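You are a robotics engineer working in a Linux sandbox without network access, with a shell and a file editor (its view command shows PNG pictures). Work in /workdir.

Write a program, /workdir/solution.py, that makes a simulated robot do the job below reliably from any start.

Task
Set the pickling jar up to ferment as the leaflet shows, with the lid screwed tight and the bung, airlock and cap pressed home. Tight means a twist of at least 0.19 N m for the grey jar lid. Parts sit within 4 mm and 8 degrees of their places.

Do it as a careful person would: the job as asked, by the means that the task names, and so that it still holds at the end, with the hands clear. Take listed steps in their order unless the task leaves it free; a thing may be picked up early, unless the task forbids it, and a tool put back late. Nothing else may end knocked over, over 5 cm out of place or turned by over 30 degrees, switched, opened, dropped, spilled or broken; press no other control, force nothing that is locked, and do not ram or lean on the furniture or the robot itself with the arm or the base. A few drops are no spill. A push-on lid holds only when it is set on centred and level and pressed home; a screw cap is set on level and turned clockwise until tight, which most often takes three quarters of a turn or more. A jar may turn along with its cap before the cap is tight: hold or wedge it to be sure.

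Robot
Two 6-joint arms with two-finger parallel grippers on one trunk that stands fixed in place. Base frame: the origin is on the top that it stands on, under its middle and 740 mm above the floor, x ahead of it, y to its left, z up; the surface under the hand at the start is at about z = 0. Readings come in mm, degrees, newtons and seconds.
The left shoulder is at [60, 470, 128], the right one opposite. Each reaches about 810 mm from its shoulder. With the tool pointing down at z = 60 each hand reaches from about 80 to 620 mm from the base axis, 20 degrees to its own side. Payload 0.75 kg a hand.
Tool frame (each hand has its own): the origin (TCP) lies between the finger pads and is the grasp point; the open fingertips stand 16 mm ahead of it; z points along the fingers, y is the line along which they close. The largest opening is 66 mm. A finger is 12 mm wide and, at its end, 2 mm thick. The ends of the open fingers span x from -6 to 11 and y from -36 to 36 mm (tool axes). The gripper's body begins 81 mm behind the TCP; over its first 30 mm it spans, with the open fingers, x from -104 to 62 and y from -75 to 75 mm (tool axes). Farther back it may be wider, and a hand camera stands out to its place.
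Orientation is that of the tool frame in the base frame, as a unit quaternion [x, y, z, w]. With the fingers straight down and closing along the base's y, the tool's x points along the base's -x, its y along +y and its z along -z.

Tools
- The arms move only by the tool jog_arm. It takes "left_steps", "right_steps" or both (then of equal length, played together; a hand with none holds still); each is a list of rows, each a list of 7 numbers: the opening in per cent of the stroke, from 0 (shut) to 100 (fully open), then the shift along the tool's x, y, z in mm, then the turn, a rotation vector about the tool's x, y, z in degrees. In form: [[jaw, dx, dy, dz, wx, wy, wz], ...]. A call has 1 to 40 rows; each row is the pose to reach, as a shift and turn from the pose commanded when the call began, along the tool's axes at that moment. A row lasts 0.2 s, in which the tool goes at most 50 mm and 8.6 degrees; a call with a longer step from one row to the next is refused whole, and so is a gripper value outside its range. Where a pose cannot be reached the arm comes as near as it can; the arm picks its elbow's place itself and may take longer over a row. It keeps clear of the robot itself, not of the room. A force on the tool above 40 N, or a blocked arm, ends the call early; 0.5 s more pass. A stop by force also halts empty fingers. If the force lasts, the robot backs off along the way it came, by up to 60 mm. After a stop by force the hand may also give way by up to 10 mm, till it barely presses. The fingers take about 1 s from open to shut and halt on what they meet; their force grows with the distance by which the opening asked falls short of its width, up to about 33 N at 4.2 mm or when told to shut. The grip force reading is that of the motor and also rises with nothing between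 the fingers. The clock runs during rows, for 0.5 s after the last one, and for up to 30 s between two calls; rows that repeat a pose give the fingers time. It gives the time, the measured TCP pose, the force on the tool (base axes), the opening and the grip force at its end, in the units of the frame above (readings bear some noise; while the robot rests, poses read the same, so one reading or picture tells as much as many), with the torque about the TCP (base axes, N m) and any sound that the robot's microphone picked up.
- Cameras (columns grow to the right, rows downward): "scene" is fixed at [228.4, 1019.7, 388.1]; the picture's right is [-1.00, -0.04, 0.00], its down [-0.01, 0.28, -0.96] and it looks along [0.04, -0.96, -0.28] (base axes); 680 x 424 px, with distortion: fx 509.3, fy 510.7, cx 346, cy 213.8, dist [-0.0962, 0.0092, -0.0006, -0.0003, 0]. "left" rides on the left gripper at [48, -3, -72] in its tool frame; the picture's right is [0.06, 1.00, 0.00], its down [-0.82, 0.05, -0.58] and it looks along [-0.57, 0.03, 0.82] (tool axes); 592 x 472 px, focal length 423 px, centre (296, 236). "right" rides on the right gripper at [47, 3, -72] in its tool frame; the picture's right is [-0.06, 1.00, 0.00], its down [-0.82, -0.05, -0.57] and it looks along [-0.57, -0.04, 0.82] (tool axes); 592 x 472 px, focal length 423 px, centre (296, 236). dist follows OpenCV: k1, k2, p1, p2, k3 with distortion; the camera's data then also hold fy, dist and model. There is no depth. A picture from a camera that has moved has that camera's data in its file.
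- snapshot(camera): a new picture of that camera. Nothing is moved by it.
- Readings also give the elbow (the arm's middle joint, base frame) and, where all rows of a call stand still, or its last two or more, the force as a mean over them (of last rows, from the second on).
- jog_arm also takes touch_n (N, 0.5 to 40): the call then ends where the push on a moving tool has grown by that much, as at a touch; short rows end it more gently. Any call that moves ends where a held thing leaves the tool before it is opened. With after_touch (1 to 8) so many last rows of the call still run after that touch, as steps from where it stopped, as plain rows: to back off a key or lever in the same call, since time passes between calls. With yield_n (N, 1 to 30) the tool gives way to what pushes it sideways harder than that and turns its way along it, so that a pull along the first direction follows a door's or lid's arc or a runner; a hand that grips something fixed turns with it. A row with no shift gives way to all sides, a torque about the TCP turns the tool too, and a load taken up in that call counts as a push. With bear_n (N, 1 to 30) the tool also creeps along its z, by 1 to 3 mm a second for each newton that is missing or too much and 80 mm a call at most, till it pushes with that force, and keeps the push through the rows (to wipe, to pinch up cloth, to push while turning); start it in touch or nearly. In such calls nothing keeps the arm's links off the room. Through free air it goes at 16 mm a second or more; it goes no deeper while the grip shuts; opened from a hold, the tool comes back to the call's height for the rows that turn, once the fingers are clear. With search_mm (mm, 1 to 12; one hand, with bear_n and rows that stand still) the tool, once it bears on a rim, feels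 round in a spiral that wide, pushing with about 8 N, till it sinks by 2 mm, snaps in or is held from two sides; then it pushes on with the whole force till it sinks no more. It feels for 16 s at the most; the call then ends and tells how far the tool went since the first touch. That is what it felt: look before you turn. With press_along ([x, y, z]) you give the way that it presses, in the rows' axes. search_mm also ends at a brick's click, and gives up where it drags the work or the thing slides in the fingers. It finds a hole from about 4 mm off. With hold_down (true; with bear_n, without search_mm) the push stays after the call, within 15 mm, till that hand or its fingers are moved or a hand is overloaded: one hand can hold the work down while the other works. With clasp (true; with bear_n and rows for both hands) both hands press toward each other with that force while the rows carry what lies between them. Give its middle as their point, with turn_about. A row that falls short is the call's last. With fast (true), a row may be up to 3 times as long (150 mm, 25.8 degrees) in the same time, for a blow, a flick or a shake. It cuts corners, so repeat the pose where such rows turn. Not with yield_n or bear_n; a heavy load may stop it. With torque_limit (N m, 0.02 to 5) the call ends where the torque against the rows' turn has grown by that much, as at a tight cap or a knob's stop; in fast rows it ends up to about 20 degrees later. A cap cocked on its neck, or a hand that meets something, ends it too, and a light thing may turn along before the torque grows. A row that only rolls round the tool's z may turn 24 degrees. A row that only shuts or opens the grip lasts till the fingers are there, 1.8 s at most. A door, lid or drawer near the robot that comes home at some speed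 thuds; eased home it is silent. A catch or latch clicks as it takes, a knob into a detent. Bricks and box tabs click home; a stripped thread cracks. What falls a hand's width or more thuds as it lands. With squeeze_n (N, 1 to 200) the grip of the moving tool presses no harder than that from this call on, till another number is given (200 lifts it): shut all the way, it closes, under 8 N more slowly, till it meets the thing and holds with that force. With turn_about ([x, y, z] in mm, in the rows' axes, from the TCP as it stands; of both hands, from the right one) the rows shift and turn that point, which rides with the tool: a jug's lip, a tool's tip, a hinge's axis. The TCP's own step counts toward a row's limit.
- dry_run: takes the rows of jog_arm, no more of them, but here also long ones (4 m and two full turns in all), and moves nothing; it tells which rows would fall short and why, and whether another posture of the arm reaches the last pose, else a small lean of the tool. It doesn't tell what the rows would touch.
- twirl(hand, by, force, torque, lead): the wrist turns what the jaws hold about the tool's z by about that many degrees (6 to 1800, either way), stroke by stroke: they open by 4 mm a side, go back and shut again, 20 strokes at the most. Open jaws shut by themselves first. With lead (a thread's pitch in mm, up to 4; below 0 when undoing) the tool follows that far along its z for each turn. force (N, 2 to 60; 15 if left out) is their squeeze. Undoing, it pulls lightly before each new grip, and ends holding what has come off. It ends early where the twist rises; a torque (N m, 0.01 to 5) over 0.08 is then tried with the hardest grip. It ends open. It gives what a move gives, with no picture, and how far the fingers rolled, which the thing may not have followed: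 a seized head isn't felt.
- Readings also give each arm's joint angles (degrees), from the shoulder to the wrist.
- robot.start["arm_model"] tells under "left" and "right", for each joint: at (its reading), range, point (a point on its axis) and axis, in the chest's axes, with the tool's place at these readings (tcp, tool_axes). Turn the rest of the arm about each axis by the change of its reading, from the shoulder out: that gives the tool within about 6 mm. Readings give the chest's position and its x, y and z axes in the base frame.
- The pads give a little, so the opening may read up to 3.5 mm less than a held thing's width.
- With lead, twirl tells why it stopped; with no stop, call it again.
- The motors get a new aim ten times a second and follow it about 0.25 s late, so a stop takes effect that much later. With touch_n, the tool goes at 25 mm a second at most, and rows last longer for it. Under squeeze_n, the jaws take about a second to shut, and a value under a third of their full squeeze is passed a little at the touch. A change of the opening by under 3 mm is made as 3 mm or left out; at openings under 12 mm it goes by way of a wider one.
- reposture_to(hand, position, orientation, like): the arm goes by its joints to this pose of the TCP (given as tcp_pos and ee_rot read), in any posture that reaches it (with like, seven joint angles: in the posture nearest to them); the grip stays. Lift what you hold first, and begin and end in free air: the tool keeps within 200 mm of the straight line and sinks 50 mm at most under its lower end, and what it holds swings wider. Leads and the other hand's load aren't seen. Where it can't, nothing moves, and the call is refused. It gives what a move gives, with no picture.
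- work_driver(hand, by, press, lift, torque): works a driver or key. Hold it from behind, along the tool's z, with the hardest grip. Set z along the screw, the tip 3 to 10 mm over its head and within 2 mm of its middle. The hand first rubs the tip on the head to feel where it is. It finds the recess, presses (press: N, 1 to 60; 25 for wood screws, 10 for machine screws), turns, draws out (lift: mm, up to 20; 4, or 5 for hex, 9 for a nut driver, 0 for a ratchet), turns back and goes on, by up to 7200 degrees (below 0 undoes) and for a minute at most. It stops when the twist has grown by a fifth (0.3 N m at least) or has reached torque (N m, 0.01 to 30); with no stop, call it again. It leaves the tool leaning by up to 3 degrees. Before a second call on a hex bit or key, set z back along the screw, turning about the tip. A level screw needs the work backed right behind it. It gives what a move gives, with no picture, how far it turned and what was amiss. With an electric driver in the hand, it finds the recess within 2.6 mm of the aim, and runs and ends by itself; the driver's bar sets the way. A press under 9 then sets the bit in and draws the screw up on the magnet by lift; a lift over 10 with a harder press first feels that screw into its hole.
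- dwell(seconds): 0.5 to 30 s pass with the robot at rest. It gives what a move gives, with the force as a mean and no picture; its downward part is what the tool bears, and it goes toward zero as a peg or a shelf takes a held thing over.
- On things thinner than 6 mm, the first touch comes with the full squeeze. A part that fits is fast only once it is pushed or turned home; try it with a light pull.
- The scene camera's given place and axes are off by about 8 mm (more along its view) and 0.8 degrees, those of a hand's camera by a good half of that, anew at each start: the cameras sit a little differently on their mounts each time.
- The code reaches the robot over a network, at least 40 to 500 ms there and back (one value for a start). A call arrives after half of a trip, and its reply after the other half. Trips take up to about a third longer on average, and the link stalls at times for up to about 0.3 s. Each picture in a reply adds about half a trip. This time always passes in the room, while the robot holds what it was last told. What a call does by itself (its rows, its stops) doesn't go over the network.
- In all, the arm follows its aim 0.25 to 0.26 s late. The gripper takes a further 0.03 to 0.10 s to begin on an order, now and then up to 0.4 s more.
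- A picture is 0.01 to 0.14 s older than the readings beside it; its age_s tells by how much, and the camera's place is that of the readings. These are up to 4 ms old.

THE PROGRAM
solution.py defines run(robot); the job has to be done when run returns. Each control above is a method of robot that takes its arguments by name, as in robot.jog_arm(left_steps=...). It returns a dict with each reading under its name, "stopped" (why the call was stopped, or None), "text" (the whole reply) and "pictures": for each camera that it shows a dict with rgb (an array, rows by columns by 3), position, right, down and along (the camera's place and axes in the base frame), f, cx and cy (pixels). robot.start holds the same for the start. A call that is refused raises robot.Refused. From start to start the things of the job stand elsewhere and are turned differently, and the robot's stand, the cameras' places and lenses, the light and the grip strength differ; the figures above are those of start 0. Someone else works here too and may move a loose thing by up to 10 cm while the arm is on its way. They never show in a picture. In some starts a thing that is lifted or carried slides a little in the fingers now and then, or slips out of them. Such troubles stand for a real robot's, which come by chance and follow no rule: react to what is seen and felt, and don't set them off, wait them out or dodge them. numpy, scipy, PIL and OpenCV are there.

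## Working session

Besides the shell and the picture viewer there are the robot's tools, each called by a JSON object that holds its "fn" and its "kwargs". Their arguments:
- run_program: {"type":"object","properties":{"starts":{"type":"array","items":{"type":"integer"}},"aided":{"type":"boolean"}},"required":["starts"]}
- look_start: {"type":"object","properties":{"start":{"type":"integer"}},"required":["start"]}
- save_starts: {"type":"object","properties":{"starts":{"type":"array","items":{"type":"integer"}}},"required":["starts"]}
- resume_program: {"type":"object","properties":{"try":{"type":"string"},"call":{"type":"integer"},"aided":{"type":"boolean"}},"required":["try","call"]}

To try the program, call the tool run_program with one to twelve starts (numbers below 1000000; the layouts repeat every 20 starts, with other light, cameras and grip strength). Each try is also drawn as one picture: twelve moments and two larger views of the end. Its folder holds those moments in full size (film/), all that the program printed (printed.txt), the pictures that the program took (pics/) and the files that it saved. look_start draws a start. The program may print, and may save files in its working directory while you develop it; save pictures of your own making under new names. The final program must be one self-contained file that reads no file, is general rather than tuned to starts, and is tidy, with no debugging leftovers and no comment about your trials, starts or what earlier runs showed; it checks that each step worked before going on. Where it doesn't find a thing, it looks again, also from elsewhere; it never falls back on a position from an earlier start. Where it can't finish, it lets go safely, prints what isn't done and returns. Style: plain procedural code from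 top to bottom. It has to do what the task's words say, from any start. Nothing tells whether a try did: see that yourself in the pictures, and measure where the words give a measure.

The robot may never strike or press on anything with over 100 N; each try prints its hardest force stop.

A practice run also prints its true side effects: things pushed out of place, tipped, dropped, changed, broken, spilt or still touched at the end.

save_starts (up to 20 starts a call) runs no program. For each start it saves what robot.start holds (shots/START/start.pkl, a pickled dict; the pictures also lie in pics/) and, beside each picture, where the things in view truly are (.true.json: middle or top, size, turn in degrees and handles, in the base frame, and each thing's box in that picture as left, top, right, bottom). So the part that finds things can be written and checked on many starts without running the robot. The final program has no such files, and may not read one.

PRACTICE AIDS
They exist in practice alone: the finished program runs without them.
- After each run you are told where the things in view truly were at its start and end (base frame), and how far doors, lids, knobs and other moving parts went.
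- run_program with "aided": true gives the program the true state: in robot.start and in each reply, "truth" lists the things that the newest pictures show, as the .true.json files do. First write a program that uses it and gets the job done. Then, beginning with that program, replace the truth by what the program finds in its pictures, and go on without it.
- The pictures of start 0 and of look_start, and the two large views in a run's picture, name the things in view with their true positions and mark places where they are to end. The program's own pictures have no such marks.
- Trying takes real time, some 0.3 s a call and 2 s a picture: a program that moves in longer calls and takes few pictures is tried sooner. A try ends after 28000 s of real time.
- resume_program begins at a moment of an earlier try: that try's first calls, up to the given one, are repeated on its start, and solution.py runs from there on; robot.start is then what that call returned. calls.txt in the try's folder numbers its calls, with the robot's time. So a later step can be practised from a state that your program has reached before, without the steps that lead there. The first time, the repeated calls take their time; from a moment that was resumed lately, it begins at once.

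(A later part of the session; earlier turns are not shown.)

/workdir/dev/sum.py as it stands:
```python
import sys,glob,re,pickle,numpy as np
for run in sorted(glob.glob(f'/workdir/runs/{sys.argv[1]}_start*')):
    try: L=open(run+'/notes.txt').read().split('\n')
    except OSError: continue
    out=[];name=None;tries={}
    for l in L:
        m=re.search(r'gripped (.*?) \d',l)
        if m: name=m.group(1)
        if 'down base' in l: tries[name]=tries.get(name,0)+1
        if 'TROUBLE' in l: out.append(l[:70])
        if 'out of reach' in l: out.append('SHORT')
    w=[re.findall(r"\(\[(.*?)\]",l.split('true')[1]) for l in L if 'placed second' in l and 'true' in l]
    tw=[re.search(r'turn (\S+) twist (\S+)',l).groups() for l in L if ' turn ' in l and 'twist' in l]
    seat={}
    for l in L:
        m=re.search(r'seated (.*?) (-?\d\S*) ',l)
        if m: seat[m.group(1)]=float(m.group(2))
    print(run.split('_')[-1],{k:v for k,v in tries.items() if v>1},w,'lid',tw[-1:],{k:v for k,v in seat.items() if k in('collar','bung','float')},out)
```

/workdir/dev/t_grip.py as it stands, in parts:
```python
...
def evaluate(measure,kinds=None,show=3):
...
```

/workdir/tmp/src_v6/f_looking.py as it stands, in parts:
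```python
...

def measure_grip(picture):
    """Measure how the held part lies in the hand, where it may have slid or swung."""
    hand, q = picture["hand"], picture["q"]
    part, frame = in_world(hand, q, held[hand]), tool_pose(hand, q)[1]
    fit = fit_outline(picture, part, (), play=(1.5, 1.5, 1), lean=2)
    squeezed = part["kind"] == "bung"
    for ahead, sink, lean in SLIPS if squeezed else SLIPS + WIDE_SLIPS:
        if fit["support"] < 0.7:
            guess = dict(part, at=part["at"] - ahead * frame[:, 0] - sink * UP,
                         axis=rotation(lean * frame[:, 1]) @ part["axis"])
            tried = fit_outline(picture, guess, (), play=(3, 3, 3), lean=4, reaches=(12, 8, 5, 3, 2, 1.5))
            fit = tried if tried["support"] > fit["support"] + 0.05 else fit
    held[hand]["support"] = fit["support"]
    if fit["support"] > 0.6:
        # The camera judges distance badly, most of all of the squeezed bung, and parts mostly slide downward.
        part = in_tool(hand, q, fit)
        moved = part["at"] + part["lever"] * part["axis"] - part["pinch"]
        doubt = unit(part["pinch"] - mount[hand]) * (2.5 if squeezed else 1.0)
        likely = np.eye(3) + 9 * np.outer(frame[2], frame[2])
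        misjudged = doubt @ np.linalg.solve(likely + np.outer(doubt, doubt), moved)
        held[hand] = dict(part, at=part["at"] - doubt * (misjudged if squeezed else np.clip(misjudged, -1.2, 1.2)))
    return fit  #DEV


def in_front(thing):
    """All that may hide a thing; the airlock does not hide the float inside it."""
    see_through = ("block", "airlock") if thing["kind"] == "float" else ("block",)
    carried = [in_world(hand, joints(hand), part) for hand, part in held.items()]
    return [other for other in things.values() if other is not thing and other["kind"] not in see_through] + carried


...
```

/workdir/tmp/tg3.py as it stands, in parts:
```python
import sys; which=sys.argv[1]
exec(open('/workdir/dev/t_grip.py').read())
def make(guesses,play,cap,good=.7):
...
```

{"fn": "run_program", "kwargs": {"starts": [209,229,231,233,234,236,237,238], "aided": true}}

```text
start 209: the program ran to its end; ended at 794 s after 464 calls; force stops 0; side effects: none; picture: runs/024_start209/film.png
truly, at the start (base frame, mm): pickling jar middle [300.0, 46.0, 63.0], turned -93.0 degrees; white press plate middle [298.0, 202.0, 18.0], turned 101.0 degrees; stoneware weight middle [399.0, 260.0, 8.0], turned -120.0 degrees; stoneware weight middle [436.0, 97.0, 8.0], turned -171.0 degrees; green batch collar middle [463.0, 391.0, 8.0], turned 22.0 degrees; blue float middle [569.0, 72.0, 17.0], turned -8.0 degrees; grey jar lid middle [178.0, -265.0, 25.0], turned 12.0 degrees; orange rubber bung middle [284.0, -103.0, 12.0], turned -11.0 degrees; clear airlock middle [503.0, -67.0, 18.0], turned 169.0 degrees; red airlock cap middle [349.0, -214.0, 8.0], turned 108.0 degrees; leaflet middle [640.0, 394.0, 133.0], turned -89.0 degrees
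truly, at the end (base frame, mm): pickling jar middle [300.0, 46.0, 63.0], turned -94.0 degrees; white press plate middle [301.0, 45.0, 106.0], turned 86.0 degrees; stoneware weight middle [300.0, 45.0, 100.0], turned 172.0 degrees; green batch collar middle [300.0, 47.0, 138.0], turned -22.0 degrees; blue float middle [300.0, 45.0, 209.0], turned -38.0 degrees; grey jar lid middle [300.0, 46.0, 135.0], turned 148.0 degrees; orange rubber bung middle [300.0, 46.0, 161.0], turned -10.0 degrees; clear airlock middle [300.0, 46.0, 192.0], turned 171.0 degrees; red airlock cap middle [300.0, 46.0, 226.0], turned 3.0 degrees; leaflet middle [640.0, 394.0, 133.0], turned -89.0 degrees
airlock: the airlock does not go in
The fermenter is set up.
1627s real, cpu 47

start 229: the program ran to its end; ended at 634 s after 408 calls; force stops 1, the hardest at 40 N; side effects: none; picture: runs/024_start229/film.png
truly, at the start (base frame, mm): pickling jar middle [300.0, 46.0, 63.0], turned -93.0 degrees; white press plate middle [298.0, 202.0, 18.0], turned 101.0 degrees; stoneware weight middle [398.0, 261.0, 8.0], turned -120.0 degrees; stoneware weight middle [436.0, 97.0, 8.0], turned -171.0 degrees; green batch collar middle [463.0, 391.0, 8.0], turned 22.0 degrees; blue float middle [569.0, 72.0, 17.0], turned -8.0 degrees; grey jar lid middle [178.0, -265.0, 25.0], turned 12.0 degrees; orange rubber bung middle [284.0, -103.0, 12.0], turned -11.0 degrees; clear airlock middle [503.0, -66.0, 18.0], turned 169.0 degrees; red airlock cap middle [349.0, -214.0, 8.0], turned 108.0 degrees; leaflet middle [640.0, 394.0, 133.0], turned -89.0 degrees
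truly, at the end (base frame, mm): pickling jar middle [300.0, 46.0, 63.0], turned -94.0 degrees; white press plate middle [299.0, 45.0, 106.0], turned 86.0 degrees; stoneware weight middle [298.0, 43.0, 100.0], turned -150.0 degrees; green batch collar middle [300.0, 47.0, 138.0], turned -27.0 degrees; blue float middle [301.0, 47.0, 209.0], turned -38.0 degrees; grey jar lid middle [300.0, 46.0, 135.0], turned 162.0 degrees; orange rubber bung middle [300.0, 46.0, 161.0], turned -11.0 degrees; clear airlock middle [300.0, 46.0, 192.0], turned -43.0 degrees; red airlock cap middle [300.0, 46.0, 226.0], turned 3.0 degrees; leaflet middle [640.0, 394.0, 133.0], turned -89.0 degrees
collar: the collar is not where it was
The fermenter is set up.
1363s real, cpu 35

start 231: the program ran to its end; ended at 514 s after 346 calls; force stops 0; side effects: none; picture: runs/024_start231/film.png
truly, at the start (base frame, mm): pickling jar middle [157.0, -80.0, 63.0], turned 75.0 degrees; white press plate middle [326.0, 31.0, 18.0], turned -64.0 degrees; stoneware weight middle [186.0, 259.0, 8.0], turned 126.0 degrees; stoneware weight middle [476.0, 160.0, 8.0], turned -83.0 degrees; green batch collar middle [456.0, -33.0, 8.0], turned 46.0 degrees; blue float middle [256.0, -225.0, 17.0], turned -29.0 degrees; grey jar lid middle [398.0, -267.0, 25.0], turned 106.0 degrees; clear airlock middle [193.0, 70.0, 18.0], turned -18.0 degrees; red airlock cap middle [608.0, -151.0, 8.0], turned 157.0 degrees; leaflet middle [649.0, 331.0, 133.0], turned -90.0 degrees
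truly, at the end (base frame, mm): pickling jar middle [157.0, -81.0, 63.0], turned 74.0 degrees; white press plate middle [157.0, -81.0, 106.0], turned -79.0 degrees; stoneware weight middle [157.0, -82.0, 100.0], turned -129.0 degrees; green batch collar middle [157.0, -80.0, 138.0], turned 77.0 degrees; blue float middle [157.0, -81.0, 209.0], turned 4.0 degrees; grey jar lid middle [157.0, -81.0, 135.0], turned -30.0 degrees; orange rubber bung middle [157.0, -81.0, 161.0], turned 19.0 degrees; clear airlock middle [157.0, -81.0, 192.0], turned 112.0 degrees; red airlock cap middle [157.0, -81.0, 226.0], turned -157.0 degrees; leaflet middle [649.0, 331.0, 133.0], turned -90.0 degrees
The fermenter is set up.
1138s real, cpu 32

start 233: the program ran to its end; ended at 651 s after 377 calls; force stops 0; side effects: none; picture: runs/024_start233/film.png
truly, at the start (base frame, mm): pickling jar middle [151.0, 33.0, 63.0], turned 155.0 degrees; white press plate middle [155.0, 230.0, 18.0], turned 168.0 degrees; stoneware weight middle [24.0, 240.0, 8.0], turned 117.0 degrees; stoneware weight middle [267.0, 299.0, 8.0], turned 114.0 degrees; green batch collar middle [362.0, 95.0, 8.0], turned -21.0 degrees; blue float middle [306.0, -354.0, 17.0], turned 171.0 degrees; grey jar lid middle [158.0, -149.0, 25.0], turned -95.0 degrees; orange rubber bung middle [22.0, -268.0, 12.0], turned -43.0 degrees; clear airlock middle [178.0, -273.0, 18.0], turned 69.0 degrees; red airlock cap middle [411.0, -242.0, 8.0], turned -70.0 degrees; leaflet middle [552.0, 343.0, 133.0], turned -90.0 degrees
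truly, at the end (base frame, mm): pickling jar middle [151.0, 34.0, 63.0], turned 155.0 degrees; white press plate middle [152.0, 33.0, 106.0], turned 163.0 degrees; stoneware weight middle [152.0, 33.0, 100.0], turned 84.0 degrees; green batch collar middle [150.0, 33.0, 138.0], turned -51.0 degrees; blue float middle [150.0, 32.0, 209.0], turned -159.0 degrees; grey jar lid middle [151.0, 34.0, 135.0], turned 56.0 degrees; orange rubber bung middle [151.0, 34.0, 161.0], turned -60.0 degrees; clear airlock middle [151.0, 34.0, 192.0], turned -74.0 degrees; red airlock cap middle [151.0, 34.0, 226.0], turned -24.0 degrees; leaflet middle [552.0, 343.0, 133.0], turned -90.0 degrees
lid: the lid is not where it was
The fermenter is set up.
1361s real, cpu 35

start 234: the program ran to its end; ended at 692 s after 399 calls; force stops 1, the hardest at 40 N; side effects: none; picture: runs/024_start234/film.png
truly, at the start (base frame, mm): pickling jar middle [296.0, 101.0, 63.0], turned -159.0 degrees; white press plate middle [338.0, 380.0, 18.0], turned 152.0 degrees; stoneware weight middle [112.0, 207.0, 8.0], turned -41.0 degrees; stoneware weight middle [441.0, 265.0, 8.0], turned -53.0 degrees; green batch collar middle [151.0, 28.0, 8.0], turned -19.0 degrees; blue float middle [186.0, -297.0, 17.0], turned -39.0 degrees; grey jar lid middle [159.0, -175.0, 25.0], turned 31.0 degrees; orange rubber bung middle [470.0, 82.0, 12.0], turned 165.0 degrees; clear airlock middle [350.0, -28.0, 18.0], turned -22.0 degrees; red airlock cap middle [261.0, -71.0, 8.0], turned 1.0 degrees; leaflet middle [596.0, 351.0, 133.0], turned -88.0 degrees
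truly, at the end (base frame, mm): pickling jar middle [296.0, 101.0, 63.0], turned -159.0 degrees; white press plate middle [298.0, 101.0, 106.0], turned 107.0 degrees; stoneware weight middle [299.0, 100.0, 100.0], turned -81.0 degrees; green batch collar middle [296.0, 100.0, 138.0], turned -4.0 degrees; blue float middle [297.0, 103.0, 209.0], turned 20.0 degrees; grey jar lid middle [296.0, 101.0, 135.0], turned -128.0 degrees; orange rubber bung middle [296.0, 101.0, 161.0], turned 150.0 degrees; clear airlock middle [296.0, 101.0, 192.0], turned -151.0 degrees; red airlock cap middle [296.0, 101.0, 226.0], turned 16.0 degrees; leaflet middle [596.0, 351.0, 133.0], turned -88.0 degrees
The fermenter is set up.
1477s real, cpu 46

start 236: the program ran to its end; ended at 564 s after 371 calls; force stops 0; side effects: none; picture: runs/024_start236/film.png
truly, at the start (base frame, mm): pickling jar middle [324.0, 17.0, 63.0], turned 12.0 degrees; white press plate middle [311.0, 211.0, 18.0], turned -122.0 degrees; stoneware weight middle [141.0, 141.0, 8.0], turned 128.0 degrees; stoneware weight middle [202.0, 277.0, 8.0], turned 147.0 degrees; green batch collar middle [475.0, 214.0, 8.0], turned 30.0 degrees; blue float middle [535.0, -16.0, 17.0], turned 165.0 degrees; grey jar lid middle [178.0, -193.0, 25.0], turned 7.0 degrees; orange rubber bung middle [321.0, -194.0, 12.0], turned 6.0 degrees; clear airlock middle [447.0, -320.0, 18.0], turned 100.0 degrees; red airlock cap middle [405.0, -371.0, 8.0], turned 144.0 degrees; leaflet middle [649.0, 326.0, 133.0], turned -93.0 degrees
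truly, at the end (base frame, mm): pickling jar middle [323.0, 16.0, 63.0], turned 11.0 degrees; white press plate middle [323.0, 15.0, 106.0], turned -137.0 degrees; stoneware weight middle [324.0, 15.0, 100.0], turned 146.0 degrees; green batch collar middle [323.0, 16.0, 138.0], turned 1.0 degrees; blue float middle [321.0, 15.0, 209.0], turned -176.0 degrees; grey jar lid middle [323.0, 16.0, 135.0], turned 156.0 degrees; orange rubber bung middle [323.0, 16.0, 161.0], turned 22.0 degrees; clear airlock middle [323.0, 16.0, 192.0], turned -89.0 degrees; red airlock cap middle [323.0, 16.0, 226.0], turned 69.0 degrees; leaflet middle [649.0, 326.0, 133.0], turned -93.0 degrees
The fermenter is set up.
1212s real, cpu 30

start 237: the program ran to its end; ended at 545 s after 389 calls; force stops 0; side effects: none; picture: runs/024_start237/film.png
truly, at the start (base frame, mm): pickling jar middle [330.0, 99.0, 63.0], turned -163.0 degrees; white press plate middle [145.0, 105.0, 18.0], turned 178.0 degrees; stoneware weight middle [59.0, 211.0, 8.0], turned 17.0 degrees; stoneware weight middle [333.0, 320.0, 8.0], turned 172.0 degrees; green batch collar middle [505.0, 90.0, 8.0], turned -49.0 degrees; blue float middle [514.0, -113.0, 17.0], turned -104.0 degrees; grey jar lid middle [200.0, -65.0, 25.0], turned 97.0 degrees; orange rubber bung middle [358.0, -49.0, 12.0], turned -76.0 degrees; clear airlock middle [397.0, -311.0, 18.0], turned -27.0 degrees; red airlock cap middle [455.0, -366.0, 8.0], turned 27.0 degrees; leaflet middle [533.0, 421.0, 133.0], turned -89.0 degrees
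truly, at the end (base frame, mm): pickling jar middle [330.0, 99.0, 63.0], turned -164.0 degrees; white press plate middle [329.0, 99.0, 106.0], turned -165.0 degrees; stoneware weight middle [328.0, 100.0, 100.0], turned 145.0 degrees; green batch collar middle [330.0, 99.0, 138.0], turned -64.0 degrees; blue float middle [330.0, 100.0, 209.0], turned -29.0 degrees; grey jar lid middle [330.0, 99.0, 135.0], turned -79.0 degrees; orange rubber bung middle [330.0, 99.0, 161.0], turned -69.0 degrees; clear airlock middle [330.0, 99.0, 192.0], turned -130.0 degrees; red airlock cap middle [330.0, 99.0, 226.0], turned 117.0 degrees; leaflet middle [533.0, 421.0, 133.0], turned -89.0 degrees
The fermenter is set up.
1145s real, cpu 35

start 238: the program ran to its end; ended at 566 s after 350 calls; force stops 0; side effects: none; picture: runs/024_start238/film.png
truly, at the start (base frame, mm): pickling jar middle [138.0, -85.0, 63.0], turned -154.0 degrees; white press plate middle [233.0, 224.0, 18.0], turned -90.0 degrees; stoneware weight middle [346.0, 39.0, 8.0], turned 169.0 degrees; stoneware weight middle [332.0, -93.0, 8.0], turned -41.0 degrees; green batch collar middle [178.0, 115.0, 8.0], turned -155.0 degrees; blue float middle [418.0, -82.0, 17.0], turned -130.0 degrees; grey jar lid middle [399.0, -415.0, 25.0], turned -110.0 degrees; orange rubber bung middle [24.0, -240.0, 12.0], turned 25.0 degrees; clear airlock middle [427.0, -211.0, 18.0], turned -40.0 degrees; red airlock cap middle [184.0, -323.0, 8.0], turned 132.0 degrees; leaflet middle [528.0, 230.0, 133.0], turned -91.0 degrees
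truly, at the end (base frame, mm): pickling jar middle [138.0, -85.0, 63.0], turned -154.0 degrees; white press plate middle [138.0, -85.0, 106.0], turned -135.0 degrees; stoneware weight middle [138.0, -86.0, 100.0], turned -8.0 degrees; green batch collar middle [137.0, -85.0, 138.0], turned -155.0 degrees; blue float middle [138.0, -86.0, 209.0], turned -97.0 degrees; grey jar lid middle [138.0, -85.0, 135.0], turned 145.0 degrees; orange rubber bung middle [138.0, -85.0, 161.0], turned 9.0 degrees; clear airlock middle [138.0, -85.0, 192.0], turned -117.0 degrees; red airlock cap middle [138.0, -85.0, 226.0], turned 161.0 degrees; leaflet middle [528.0, 230.0, 133.0], turned -91.0 degrees
The fermenter is set up.
1215s real, cpu 33
```

```bash
cd /workdir; python3 dev/sum.py 024; grep -n "airlock" runs/024_start209/notes.txt | cut -c1-220 | head -20; awk '/plan airlock/,/placed airlock/' runs/024_start209/notes.txt | cut -c1-260 | head -120
```

```text
start209 {'airlock': 9} [['1.0, -3.0, 115.0', '0.0, -2.0, 100.0']] lid [('560', '0.67')] {'collar': 0.45, 'bung': 0.16, 'float': 0.14} ['[324 534] TROUBLE the airlock does not go in']
start229 {'airlock': 5} [['-2.0, -3.0, 100.0', '-1.0, -2.0, 115.0']] lid [('544', '0.61')] {'collar': 0.54, 'bung': 0.86, 'float': 0.64} ['[187 297] TROUBLE the collar is not where it was']
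start231 {} [['0.0, 0.0, 115.0', '0.0, -1.0, 100.0']] lid [('544', '0.43')] {'collar': 0.31, 'bung': 0.63, 'float': 0.77} []
start233 {} [['0.0, 0.0, 115.0', '2.0, 0.0, 100.0']] lid [('572', '0.57')] {'collar': 0.55, 'bung': 0.86, 'float': 0.73} ['[98 173] TROUBLE the lid is not where it was']
start234 {'airlock': 2} [['2.0, -1.0, 115.0', '3.0, -1.0, 100.0']] lid [('564', '0.52')] {'collar': 0.56, 'bung': 0.89, 'float': 0.72} []
start236 {} [['1.0, -2.0, 115.0', '1.0, -2.0, 100.0']] lid [('556', '0.43')] {'collar': 0.38, 'bung': 0.86, 'float': 0.54} []
start237 {} [['1.0, 0.0, 115.0', '-2.0, 0.0, 100.0']] lid [('556', '0.44')] {'collar': 0.34, 'bung': 0.87, 'float': 0.75} []
start238 {} [['-1.0, 0.0, 115.0', '0.0, -1.0, 100.0']] lid [('544', '0.73')] {'collar': 0.37, 'bung': 0.88, 'float': 0.81} []
155:[244 423] plan airlock right 33 65.0 0.0 135.0 4.47 None
160:[258 447] gripped airlock 34.8 [-3.5  0.5  7.1] [-0.9  0.  -0.4]
206:[324 534] TROUBLE the airlock does not go in
220:[353 601] found airlock [ 497.5 -240.1   18. ] [-0.  1.  0.]
224:[356 609] plan airlock right 52 65.0 0.0 0.0 2.83 None
229:[366 631] gripped airlock 34.4 [13.2  0.8 14.9] [-0.9  0.  -0.4]
242:[385 665]    seated airlock 0.64 0.9508197 [ 0.2 -0.8 -1.9]
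250:[400 686]    seated airlock 0.67 0.94061923 [ 0.2 -0.7 -1.8]
251:[400 686] placed airlock mine [  0.    0.7 191.8] true [([0.0, 0.0, 192.0], 0, 171.0)] jar [300.0, 46.0, 63.0] -94.0
[244 423] plan airlock right 33 65.0 0.0 135.0 4.47 None
[246 427]    look r collar:0.90/0.7[ 0.9 -0.6  0. ] bung:0.91/0.8[-0.4  0.5  0.3]
[248 431]    look r collar:0.88/0.6[0.6 0.1 1. ] bung:0.84/0.8[ 0.3 -0.5  1. ]
[250 437]    look r airloc:0.98/1.0[ 0.5  0.9 -0.5]
[252 439]    look r airloc:0.97/1.0[ 0.3 -0.1 -0.5]
[258 447] gripped airlock 34.8 [-3.5  0.5  7.1] [-0.9  0.  -0.4]
[260 449]    look l jar:1.00/1.0[-0.5 -4.  -2. ]
[262 455]    look r  part 0.68 [-9.7  0.9 11.5] [-51.6   0.2] mine [ -5.5   3.1 233. ] true [ -2.   0. 229.] tilt 1
[264 458]    look r bung:0.77/0.7[ 0.5 -0.8  0.5] part 0.69 [-9.7  0.8 11.4] [-51.6   0.3] mine [  0.1  -0.3 213.3] true [  4.  -4. 210.] tilt 0
[264 458]    after trim base [-0.4 -0.2 20.3] tilt [ 0.4 -0.1] F [2.8, 3.7, 7.8] Mz 0.11 open 34.8
[265 460]     lower 168 miss [ 0.2 -0.3  8.1] F 16.1 None
[265 460]    down base [-0.2  0.1 20.4] tilt [ 0.7 -0.8] F [6.4, 1.4, 16.1] Mz 0.25 open 34.8
[267 461]    look r bung:0.92/0.4[ 1.  -1.6  0.5] part 0.78 [-9.6  0.7 11.3] [-51.6   0.3] mine [  0.    0.  223.1] true [  4.  -3. 219.] tilt 1
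[269 463]    look r bung:0.76/0.7[ 0.5 -0.5  0.8] part 0.75 [-9.5  0.6 11.3] [-51.6   0.2] mine [  0.7   0.5 213.7] true [  4.  -3. 210.] tilt 1
[271 466]    after trim base [ 0.5  0.1 20.3] tilt [ 0.1 -0.2] F [-0.7, 0.3, 3.8] Mz -0.17 open 34.8
[272 468]     lower 168 miss [-0.1 -0.9  8.4] F 4.3 None
[273 471]     lower 158 miss [-0.3 -0.9 18.1] F 13.7 None
[273 471]    down base [-0.2  0.  20.4] tilt [-0.1 -1.6] F [1.0, -4.6, 13.7] Mz 0.21 open 34.8
[275 472]    look r bung:0.75/0.6[ 0.3 -0.6  0.5] part 0.78 [-9.7  0.9 11.6] [-51.6   0.4] mine [ -0.1   1.4 213.4] true [  4.  -2. 210.] tilt 1
[277 474]    look r bung:0.61/0.7[ 1.  -0.9  0.9] part 0.80 [-9.6  0.7 11.5] [-51.6   0.4] mine [  2.1  -3.3 215. ] true [  6.  -7. 212.] tilt 1
[281 478]    after trim base [ 1.8 -2.2 20.2] tilt [-0.   0.1] F [-5.4, -6.3, -0.7] Mz 0.18 open 34.8
[282 480]     lower 168 miss [ 0.9 -0.4  7.8] F 13.5 None
[282 480]    down base [ 2.3 -1.6 20.1] tilt [ 0.7 -0.9] F [5.1, -0.8, 13.5] Mz 0.22 open 34.8
[284 482]    look r bung:0.97/0.5[ 0.9 -1.   0.3] part 0.74 [-9.6  0.7 11.4] [-51.6   0.3] mine [  1.7  -2.8 221.3] true [  5.  -6. 218.] tilt 1
[286 484]    look r bung:0.76/0.7[ 0.5 -0.4  0.2] part 0.67 [-9.7  0.9 11.7] [-51.6   0.2] mine [ -1.9  -0.4 213.2] true [  2.  -4. 210.] tilt 1
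[290 488]    after trim base [-1.4  1.2 21.1] tilt [-0.2 -0.1] F [-8.2, -7.1, -2.0] Mz -0.18 open 34.8
[291 490]     lower 168 miss [0.9 0.2 8.3] F 4.3 None
[292 493]     lower 158 miss [ 0.3  1.  17.9] F 14.3 None
[292 493]    down base [-1.1  3.8 20.2] tilt [-0.5 -1.8] F [4.3, -0.9, 14.3] Mz 0.14 open 34.8
[294 495]    look r bung:0.68/0.6[ 0.5 -0.9  0.5] part 0.76 [-9.6  0.7 11.6] [-51.6   0.4] mine [ -1.9   4.  213.4] true [  2.   0. 211.] tilt 1
[296 497]    look r bung:0.75/0.6[ 0.8 -0.6  0.4] part 0.73 [-9.6  0.8 11.7] [-51.6   0.3] mine [ -0.5  -1.7 215.3] true [  3.  -5. 211.] tilt 1
[298 499]    after trim base [-0.9 -1.5 22. ] tilt [-0.3 -0. ] F [8.8, 6.6, 0.4] Mz 0.13 open 34.8
[299 502]     lower 168 miss [0.5 0.3 8.3] F 10.4 None
[299 502]    down base [-0.9 -0.5 20.5] tilt [ 0.  -0.9] F [2.4, -1.7, 10.4] Mz 0.2 open 34.8
[301 503]    look r bung:0.94/0.5[ 0.9 -0.6  0.2] part 0.71 [-9.6  0.7 11.6] [-51.6   0.3] mine [ -0.1  -1.2 221.4] true [  4.  -5. 218.] tilt 1
[303 505]    look r bung:0.76/0.7[ 0.2 -0.4  0.3] part 0.79 [-9.5  0.6 11.6] [-51.6   0.3] mine [  1.7   0.7 213.3] true [  6.  -3. 210.] tilt 1
[304 506]    after trim base [ 1.6  1.  20.3] tilt [-0.4  0.2] F [-7.2, -9.3, -1.5] Mz 0.13 open 34.8
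[305 508]     lower 168 miss [1.  1.  7.8] F 14.5 None
[305 508]    down base [ 2.1  3.  20.1] tilt [ 0.8 -0.9] F [6.5, 1.6, 14.5] Mz 0.2 open 34.8
[307 509]    look r bung:0.90/0.5[ 0.8 -0.7  0.2] part 0.90 [-3.3  0.2  7.9] [-52.2   0.1] mine [  4.6  -1.3 216.7] true [  4.  -1. 217.] tilt 1
[309 511]    look r bung:0.88/0.5[ 0.8 -0.3  0.6] part 0.77 [-3.1  0.2  7.8] [-52.5   0.1] mine [  4.   -4.  213.6] true [  3.  -4. 214.] tilt 0
[313 516]    after trim base [ 4.5 -3.9 21. ] tilt [-0.4  0.2] F [-8.7, -8.3, -2.0] Mz -0.16 open 34.8
[314 518]     lower 168 miss [0.1 0.3 4.3] F 2.7 None
[315 521]     lower 158 miss [ 0.1  0.3 14. ] F 10.5 None
[315 521]    down base [ 3.6 -2.4 16.1] tilt [ 0.1 -1.2] F [1.6, -2.3, 10.5] Mz 0.17 open 34.8
[317 522]    look r  part 0.68 [-9.7  0.4 11.8] [-51.5   0.6] mine [ -0.7   0.5 227.5] true [  3.  -3. 224.] tilt 1
[319 524]    look r bung:0.90/0.5[ 0.5 -0.6  0.5] part 0.74 [-3.3  0.2  8. ] [-52.2   0.1] mine [  1.2  -0.2 211.1] true [  1.   0. 211.] tilt 2
[321 527]    after trim base [-3.2  4.  19.3] tilt [-0.3  0.7] F [-0.3, 0.8, 1.9] Mz -0.1 open 34.8
[322 529]     lower 168 miss [1.8 0.6 4.1] F 0.9 None
[323 532]     lower 158 miss [ 2.2  0.3 13.7] F 15.1 None
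[323 532]    down base [-1.7  5.1 16. ] tilt [ 0.7 -1.8] F [7.5, 0.2, 15.1] Mz 0.23 open 34.8
[324 534] TROUBLE the airlock does not go in
[329 543]    look r  part 0.95 [-3.1  0.3  8.1] [-52.6   0.2]
[330 546]     lower 3 miss [-0.6  1.7  1.6] F 1.8 None
[331 548]     lower 0 miss [0.1 1.2 1. ] F 2.3 None
[332 549]     lower -2 miss [-0.1  0.5  1.1] F 4.9 None
[337 560]    look l jar:1.00/1.0[-1.5  1.8  4.1] collar:0.85/0.7[-0.6  1.4 -0. ] bung:0.80/0.9[-0.7  1.6 -0.6]
[340 568]    look r jar:1.00/1.0[-1.  -0.6  5.8] collar:0.80/0.7[-0.7 -1.1  1.7] bung:0.89/0.9[ 0.2  0.3 -0.5]
[340 568] found jar [302.5  46.4  43. ] [0. 0. 1.]
[343 578]    look l jar:1.00/1.0[-1.5 -2.   1.8] collar:0.71/0.6[-1.1 -1.6 -0.3] bung:0.77/0.8[-1.3 -2.4 -0.3]
[345 584]    look l jar:1.00/1.0[-1.4 -2.   0.9] collar:0.87/0.7[-0.2  0.7  0.8] bung:0.92/0.8[-0.1 -0.2  0.3]
[347 589]    look l bung:0.83/0.4[-6.1  1.1 11.9] airloc:0.29/1.0[ 3.5 -0.2 -2. ]
[349 594]    look l bung:0.94/0.2[0.2 1.4 2.6] airloc:0.20/0.9[-2.6 -4.6 -5.3]
[351 598]    look l bung:1.00/0.2[-0.4 -0.3 -0.1] airloc:0.26/1.0[-1.3  1.   2.3]
[353 601]    look l jar:1.00/1.0[ 0.2 -0.9  4.1] collar:0.78/0.7[0.4 0.1 1.2] bung:0.87/0.9[ 0.1 -0.5  0.1]
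[353 601] found airlock [ 497.5 -240.1   18. ] [-0.  1.  0.]
[356 609]    look r airloc:0.97/1.0[-0.3  0.5 -1.5]
[356 609]    poses [([0.0, 1.0, -0.0], 0.8, 0.97), ([-0.0, -1.0, 0.0], 0.7, 0.83), ([-0.2, -1.0, -0.1], 0.42, 0.36), ([-0.0, -1.0, 0.0], 0.7, 0.83), ([0.0, 0.0, -1.0], 0.39, 0.29), ([0.0, 1.0, -0.0], 0.8, 0.97)]
[356 609]    stem 0.98228586 0.109375
[356 609] plan airlock right 52 65.0 0.0 0.0 2.83 None
[358 614]    look r collar:0.87/0.7[-0.2 -0.3 -0.4] bung:0.83/0.8[-0.4  0.1 -0.8]
[360 618]    look r collar:0.77/0.7[-7.3  0.8  4. ] bung:0.82/0.8[0.1 1.3 0.1]
[362 624]    look r airloc:0.96/0.7[ 0.   0.1 -0.6]
[364 627]    look r airloc:0.99/0.9[ 0.3 -0.2 -1.4]
[366 631] gripped airlock 34.4 [13.2  0.8 14.9] [-0.9  0.  -0.4]
[368 632]    look l jar:1.00/1.0[-0.5 -6.4 -3.3]
[370 640]    look r  part 0.93 [13.3  0.3 15.8] [-52.2  -0. ] mine [  2.7   0.6 231. ] true [  3.   0. 232.] tilt 0
[372 642]    look r  part 0.89 [13.3  0.3 15.9] [-52.1   0. ] mine [ -1.6   0.1 210.9] true [ -1.   0. 211.] tilt 1
[373 642]    look l jar:0.97/1.0[-0.2 -5.8 -3.5]
[376 646]    after trim base [-0.1 -0.4 20.9] tilt [0.1 0.3] F [-1.6, -10.8, -1.9] Mz 0.11 open 34.4
[377 647]     lower 168 miss [-1.   0.7  0.8] F 3.0 None
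[378 649]     lower 158 miss [-0.9  0.6  0.4] F 2.7 None
[379 650]     lower 155.5 miss [-0.7 -0.  -0.1] F 4.4 None
[380 652]     lower 153.5 miss [-0.2  0.1  1.8] F 1.2 None
[380 652]    down base [-0.2  0.1 -0.7] tilt [-0. -0.] F [-2.9, -8.4, 1.2] Mz 0.15 open 34.4
[382 655] press left -75.0 10.0
[385 665]    look l airloc:0.95/1.0[-0.2 -0.2 -2.1]
[385 665]    seated airlock 0.64 0.9508197 [ 0.2 -0.8 -1.9]
[392 675]     lower 0 miss [ 0.3  1.3 -2.1] F 4.4 None
[393 677]     lower -2 miss [-0.9  2.1 -0.1] F 4.2 None
[394 678]     lower -4 miss [-0.9 -0.8  1.8] F -4.8 None
[395 680]     bear -2.24 [2.6, -7.8, 16.9] [-1.6  0.2 -3.1] None 
[396 680]    >> jog_arm snap None
[396 681]     bear -3.07 [5.5, -11.3, 27.3] [-1.5  0.2 -3.6] None snap
[400 686]    look l airloc:0.94/0.9[-0.2 -0.4 -1.9]
[400 686]    seated airlock 0.67 0.94061923 [ 0.2 -0.7 -1.8]
[400 686] placed airlock mine [  0.    0.7 191.8] true [([0.0, 0.0, 192.0], 0, 171.0)] jar [300.0, 46.0, 63.0] -94.0
```

```bash
cd /workdir; awk '/plan airlock/,/placed airlock/' runs/024_start229/notes.txt | grep "plan\|part\|gripped\|down base" | cut -c1-220; awk '/plan airlock/,/placed airlock/' runs/024_start234/notes.txt | grep "plan\|part\|gripped\|down base" | cut -c1-220; cat dev/show.py; cat dev/t_grip.py; python3 dev/show.py 024_start209 262 264 307 319
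```

```text
[262 420] plan airlock right 33 65.0 0.0 135.0 4.46 None
[272 439] gripped airlock 34.9 [-6.   2.3  6.3] [-0.9 -0.  -0.4]
[276 446]    look r  part 0.83 [-5.6  0.4  7. ] [-52.3   0.5] mine [ -0.1  -0.1 232.5] true [ -1.   1. 232.] tilt 1
[278 448]    look r bung:0.71/0.5[-1.5  0.5 -0.3] part 0.84 [-5.5  0.5  6.9] [-52.5   0.7] mine [  1.3  -0.1 212.1] true [  1.   1. 212.] tilt 0
[284 456]    down base [ 1.  -0.1 14.4] tilt [ 0.9 -1.1] F [5.8, -2.8, 15.3] Mz 0.31 open 34.9
[286 457]    look r  part 0.85 [-5.5  0.5  6.9] [-52.5   0.7] mine [ -2.    1.1 222.1] true [ -3.   2. 222.] tilt 1
[288 459]    look r bung:0.89/0.5[ 1.2 -2.7  0.7] part 0.86 [-5.5  0.3  6.9] [-52.5   0.5] mine [  1.7   1.8 214.7] true [  1.   3. 215.] tilt 1
[291 465]    down base [ 1.   0.3 14.5] tilt [ 0.4 -1.3] F [5.1, -2.6, 14.7] Mz 0.24 open 34.9
[293 466]    look r  part 0.84 [-5.5  0.4  7. ] [-52.5   0.7] mine [ -2.7   0.7 222. ] true [ -4.   2. 223.] tilt 1
[295 468]    look r bung:0.85/0.5[ 1.5 -2.3  0.9] part 0.85 [-5.5  0.4  7. ] [-52.5   0.6] mine [  1.7  -1.6 216.9] true [  1.  -1. 217.] tilt 1
[297 470]    down base [ 2.8 -0.5 14.5] tilt [ 0.4 -0.4] F [5.4, 0.9, 9.0] Mz 0.21 open 34.9
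[299 472]    look r  part 0.83 [-5.5  0.3  7. ] [-52.5   0.5] mine [  0.5  -0.7 220.5] true [  0.   0. 221.] tilt 1
[301 474]    look r bung:0.91/0.5[ 1.  -1.9  0.8] part 0.85 [-5.5  0.3  7.1] [-52.5   0.6] mine [ -1.7   3.1 215.6] true [ -2.   4. 216.] tilt 1
[306 479]    down base [-1.3  2.  16.1] tilt [-0.1 -0.6] F [4.9, 1.5, 7.9] Mz 0.2 open 34.9
[308 480]    look r  part 0.84 [-5.5  0.2  7.2] [-52.4   0.5] mine [ -2.2   1.4 220.4] true [ -3.   2. 221.] tilt 1
[310 482]    look r bung:0.90/0.5[ 1.2 -1.5  0.6] part 0.81 [-5.5  0.2  7.1] [-52.5   0.6] mine [ -0.9  -0.2 215.7] true [ -1.   0. 216.] tilt 1
[318 493]    down base [ 0.3 -1.4 -0.5] tilt [-0.2 -0.7] F [4.5, 1.0, 8.2] Mz -0.2 open 34.9
[247 425] plan airlock right 33 -100.0 -180.0 -180.0 9.66 (array([ 300., -240.,   18.]), array([1., 0., 0.]))
[259 453] gripped airlock 34.9 [3.4 1.1 9.4] [ 1.  -0.   0.2]
[262 458]    look r  part 0.94 [ 3.2 -0.6 10.4] [56.4  0.1]
[270 473] plan airlock right 52 50.0 0.0 45.0 1.03 None
[282 496] gripped airlock 33.8 [11.1 -0.5 17.8] [-0.8 -0.  -0.6]
[286 504]    look r  part 0.90 [10.5  0.  18.6] [-45.   -0.3] mine [ -1.4  -0.2 230.8] true [ -1.   0. 231.] tilt 1
[288 506]    look r  part 0.87 [10.5  0.  18.6] [-44.8  -0.2] mine [ -2.   -0.4 213.6] true [ -1.   0. 213.] tilt 1
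[292 512]    down base [ 0.7  0.8 13.6] tilt [-0.5 -0.2] F [0.3, 1.4, 10.6] Mz -0.13 open 33.8
[294 514]    look r  part 0.89 [10.6  0.1 18.4] [-44.7   0. ] mine [ -1.2  -0.6 219.8] true [ -1.  -1. 220.] tilt 1
[296 515]    look r  part 0.89 [10.6  0.1 18.6] [-45.1  -0.1] mine [ -0.9   0.2 214.9] true [ -1.   0. 214.] tilt 0
[301 524]    down base [ 0.3  0.4 -0. ] tilt [-0.3 -0.1] F [-0.7, 0.0, 9.0] Mz -0.13 open 33.8
exec(open('/workdir/dev/lib.py').read())
run=sys.argv[1];D=pickle.load(open(f'/workdir/runs/{run}/dev.pkl','rb'))
ims=[]
for n in map(int,sys.argv[2:]):
    k=min(D['looks'],key=lambda k:abs(k['n']-n));h=k['hand']
    for a,b in zip((things,held,errors,mount),k['before']): a.clear();a.update(b)
    rgb=cv2.imdecode(D['log'][k['i']]['reply']['png'][h],1)[:,:,::-1]
    p=new_picture(h,k['q'],k['opening'],np.ascontiguousarray(rgb))
    ths=[f for f in k['fits'].values() if f['shown']>0]+([k['part']] if k['part'] else [])
    im=draw(p,ths,1,ths);cv2.putText(im,str(k['n']),(5,20),0,.7,(255,255,0),2);ims.append(im)
    print(k['n'],{n:(round(f['score'],2),round(f['shown'],2),round(float(f['support']),2)) for n,f in k['fits'].items()})
while len(ims)%3 and len(ims)>3: ims.append(0*ims[0])
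cv2.imwrite('/workdir/tmp/show.png',np.vstack([np.hstack(ims[i:i+3]) for i in range(0,len(ims),3)])[:,:,::-1])
exec(open('/workdir/dev/lib.py').read())
import collections
cache='/workdir/tmp/grips.pkl'
if not os.path.exists(cache):
    seqs=[]
    for f in sorted(glob.glob('/workdir/runs/01[5-9]*/dev.pkl')+glob.glob('/workdir/runs/02[1-9]*/dev.pkl')):
        D=pickle.load(open(f,'rb'));run=f.split('/')[-2];last=None
        for k in D.get('looks',[]):
            h=k['hand'];hd=k['before'][1]
            if h not in hd or 'pinch' not in hd[h]: continue
            r=D['log'][k['i']]['reply'];T={t['name'].split()[-1]:t for t in sorted(r.get('truth') or [],key=lambda t:t['centre'][2])}
            key=(h,hd[h]['name'],tuple(hd[h]['pinch']))
            if key!=last: seqs.append([]);last=key
            seqs[-1].append(dict(run=run,n=k['n'],hand=h,q=k['q'],opening=k['opening'],before=k['before'],png=r['png'][h],true=T.get(hd[h]['kind']),jar=[t for e in D['log'][:k['i']+1] for t in (e['reply'].get('truth') or []) if t['name'].endswith('jar')][-1]))
    pickle.dump(seqs,open(cache,'wb'))
seqs=pickle.load(open(cache,'rb'))
def evaluate(measure,kinds=None,show=3):
    R=collections.defaultdict(list)
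    for seq in seqs:
        h=seq[0]['hand'];part=seq[0]['before'][1][h]
        if kinds and part['kind'] not in kinds: continue
        for j,k in enumerate(seq[:6]):
            for a,b in zip((things,held,errors,mount),k['before']): a.clear();a.update(b)
            held[h]=part
            p=new_picture(h,k['q'],k['opening'],np.ascontiguousarray(cv2.imdecode(k['png'],1)[:,:,::-1]));p['seen']={}
            fit=measure(p);part=held[h]
            if k['true'] and j and k['true']['centre'][2]>120 and 'jar' in things:
                w=in_world(h,k['q'],part)
                d=(w['at']-things['jar']['at'])[:2]-(np.array(k['true']['centre'])-k['jar']['centre'])[:2]
                R[part['kind']].append((abs(angle_between(w['axis'],UP)-k['true']['tilt']),size(d),fit['support'],k['run'][1:],k['n'],k['true']['tilt']))
    for kind,v in R.items():
        a=np.array([x[:3] for x in v])
        print(kind,len(v),'tilt err',np.percentile(a[:,0],[50,90,100]).round(1),'pos',np.percentile(a[:,1],[50,90,100]).round(1),'support',np.percentile(a[:,2],[0,5,50]).round(2))
        print('    ',[(round(float(x[0]),1),round(float(x[2]),2),*x[3:]) for x in sorted(v)[::-1][:show]]);print('    ',[(round(float(x[1]),1),round(float(x[2]),2),*x[3:]) for x in sorted(v,key=lambda x:-x[1]) if x[1]<15][:show])
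if __name__=='__main__' and len(sys.argv)==1:
    evaluate(measure_grip,show=6)
262 {}
264 {'lid': (0.6, 0.0, 0.0), 'bung': (0.6, np.float64(0.66), 0.77)}
307 {'bung': (0.6, np.float64(0.48), 0.9)}
319 {'bung': (0.6, np.float64(0.54), 0.9)}
```

View /workdir/tmp/show.png

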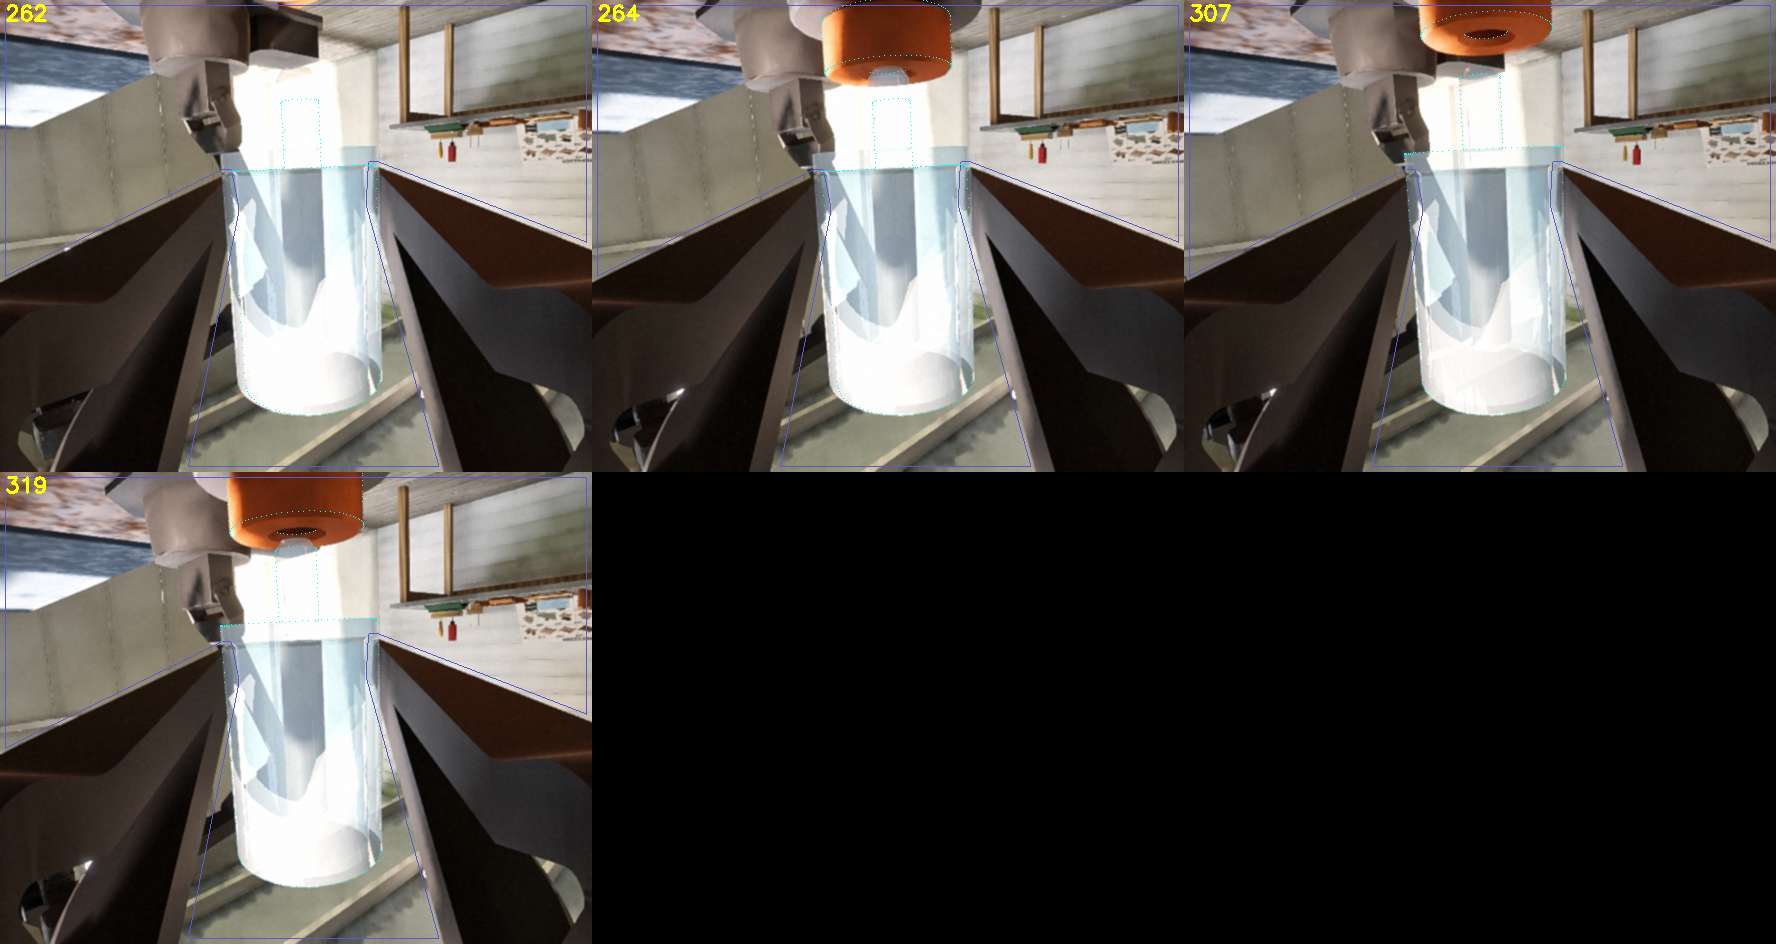

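```bash
cd /workdir; rm tmp/grips.pkl; cat > tmp/tg4.py <<'E'
import sys
sys.argv.append('x')
exec(open('/workdir/dev/t_grip.py').read())
import inspect,re
src=open('/workdir/src/f_looking.py').read()
fn=src[src.index('def measure_grip'):src.index('def in_front')]
margin=sys.argv[1]
fn=fn.replace('fit["support"] + 0.05','fit["support"] + '+margin)
exec(fn)
print('margin',margin)
evaluate(measure_grip,show=4)
E
timeout 500 python3 tmp/tg4.py 0.05
```

```text
margin 0.05
plate 74 tilt err [0.3 0.9 2.7] pos [ 1.5  3.3 92.9] support [0.7  0.78 0.93]
     [(2.7, 0.7, '15_start74', 158, 3), (2.6, 0.7, '21_start222', 63, 48), (2.4, 0.73, '15_start74', 156, 20), (2.3, 0.71, '21_start222', 65, 49)]
     [(3.4, 0.93, '23_start226', 60, 1), (3.4, 0.7, '15_start74', 158, 3), (3.2, 0.73, '15_start74', 156, 20), (2.3, 0.84, '19_start66', 56, 1)]
weight 122 tilt err [0.6 1.6 3.5] pos [1.4 2.2 3.3] support [0.73 0.79 0.92]
     [(3.5, 0.76, '23_start222', 69, 28), (3.4, 0.79, '23_start201', 89, 4), (2.9, 0.82, '24_start209', 88, 4), (2.7, 0.75, '15_start66', 94, 3)]
     [(3.3, 0.97, '23_start226', 104, 1), (2.7, 0.97, '17_start86', 97, 0), (2.7, 0.92, '19_start63', 83, 1), (2.6, 0.92, '15_start62', 58, 0)]
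lid 55 tilt err [0.4 0.9 2.9] pos [1.1 1.8 2.3] support [0.74 0.79 0.87]
     [(2.9, 0.74, '21_start218', 104, 3), (1.7, 0.81, '21_start209', 123, 2), (1.2, 0.74, '17_start106', 171, 2), (0.9, 0.9, '15_start70', 137, 1)]
     [(2.3, 0.89, '15_start74', 224, 1), (2.1, 0.91, '17_start71', 113, 0), (2.1, 0.87, '15_start68', 102, 0), (2.1, 0.89, '21_start224', 161, 0)]
collar 61 tilt err [0.5 1.  4. ] pos [1.3 2.8 4.8] support [0.69 0.7  0.76]
     [(4.0, 0.7, '24_start229', 219, 4), (3.7, 0.71, '23_start230', 223, 4), (2.6, 0.76, '17_start70', 221, 3), (2.4, 0.77, '19_start79', 210, 3)]
     [(4.8, 0.74, '17_start62', 197, 0), (4.3, 0.73, '15_start74', 301, 2), (3.9, 0.83, '17_start71', 199, 5), (3.7, 0.73, '17_start71', 201, 1)]
bung 65 tilt err [0.5 3.8 6.2] pos [1.8 3.1 3.5] support [0.7  0.76 0.87]
     [(6.2, 0.83, '19_start63', 210, 7), (6.1, 0.81, '15_start67', 211, 0), (5.0, 0.87, '24_start238', 219, 0), (4.7, 0.71, '24_start236', 229, 0)]
     [(3.5, 0.77, '17_start66', 515, 0), (3.4, 0.9, '15_start74', 320, 0), (3.3, 0.95, '17_start62', 217, 1), (3.2, 0.99, '21_start220', 248, 1)]
airlock 63 tilt err [  0.6   1.6 178.6] pos [1.5 3.3 5.4] support [0.69 0.78 0.92]
     [(178.6, 0.94, '17_start79', 255, 179), (4.2, 0.89, '21_start220', 311, 5), (3.6, 0.9, '21_start220', 316, 4), (3.5, 0.91, '21_start220', 318, 4)]
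     [(5.4, 0.8, '24_start209', 277, 1), (5.4, 0.69, '24_start209', 264, 0), (5.3, 0.78, '24_start209', 275, 1), (5.0, 0.78, '24_start209', 267, 1)]
float 42 tilt err [0.6 1.7 3. ] pos [1.4 2.4 3.9] support [0.85 0.92 0.98]
     [(3.0, 0.94, '24_start233', 323, 3), (2.6, 0.85, '24_start237', 320, 4), (2.5, 0.85, '23_start218', 316, 3), (2.0, 0.97, '19_start64', 344, 3)]
     [(3.9, 0.98, '15_start74', 430, 0), (3.1, 0.85, '23_start218', 316, 3), (2.7, 0.98, '23_start226', 453, 2), (2.6, 0.94, '21_start220', 413, 1)]
cap 44 tilt err [0.4 0.8 1. ] pos [1.3 2.5 3.8] support [0.86 0.88 0.97]
     [(1.0, 0.96, '19_start64', 366, 1), (0.9, 0.98, '24_start234', 373, 0), (0.9, 0.96, '21_start86', 486, 1), (0.9, 0.98, '17_start68', 355, 1)]
     [(3.8, 0.95, '15_start74', 450, 1), (3.4, 0.97, '23_start226', 486, 1), (2.9, 0.92, '15_start65', 328, 1), (2.6, 0.98, '21_start220', 432, 0)]
```

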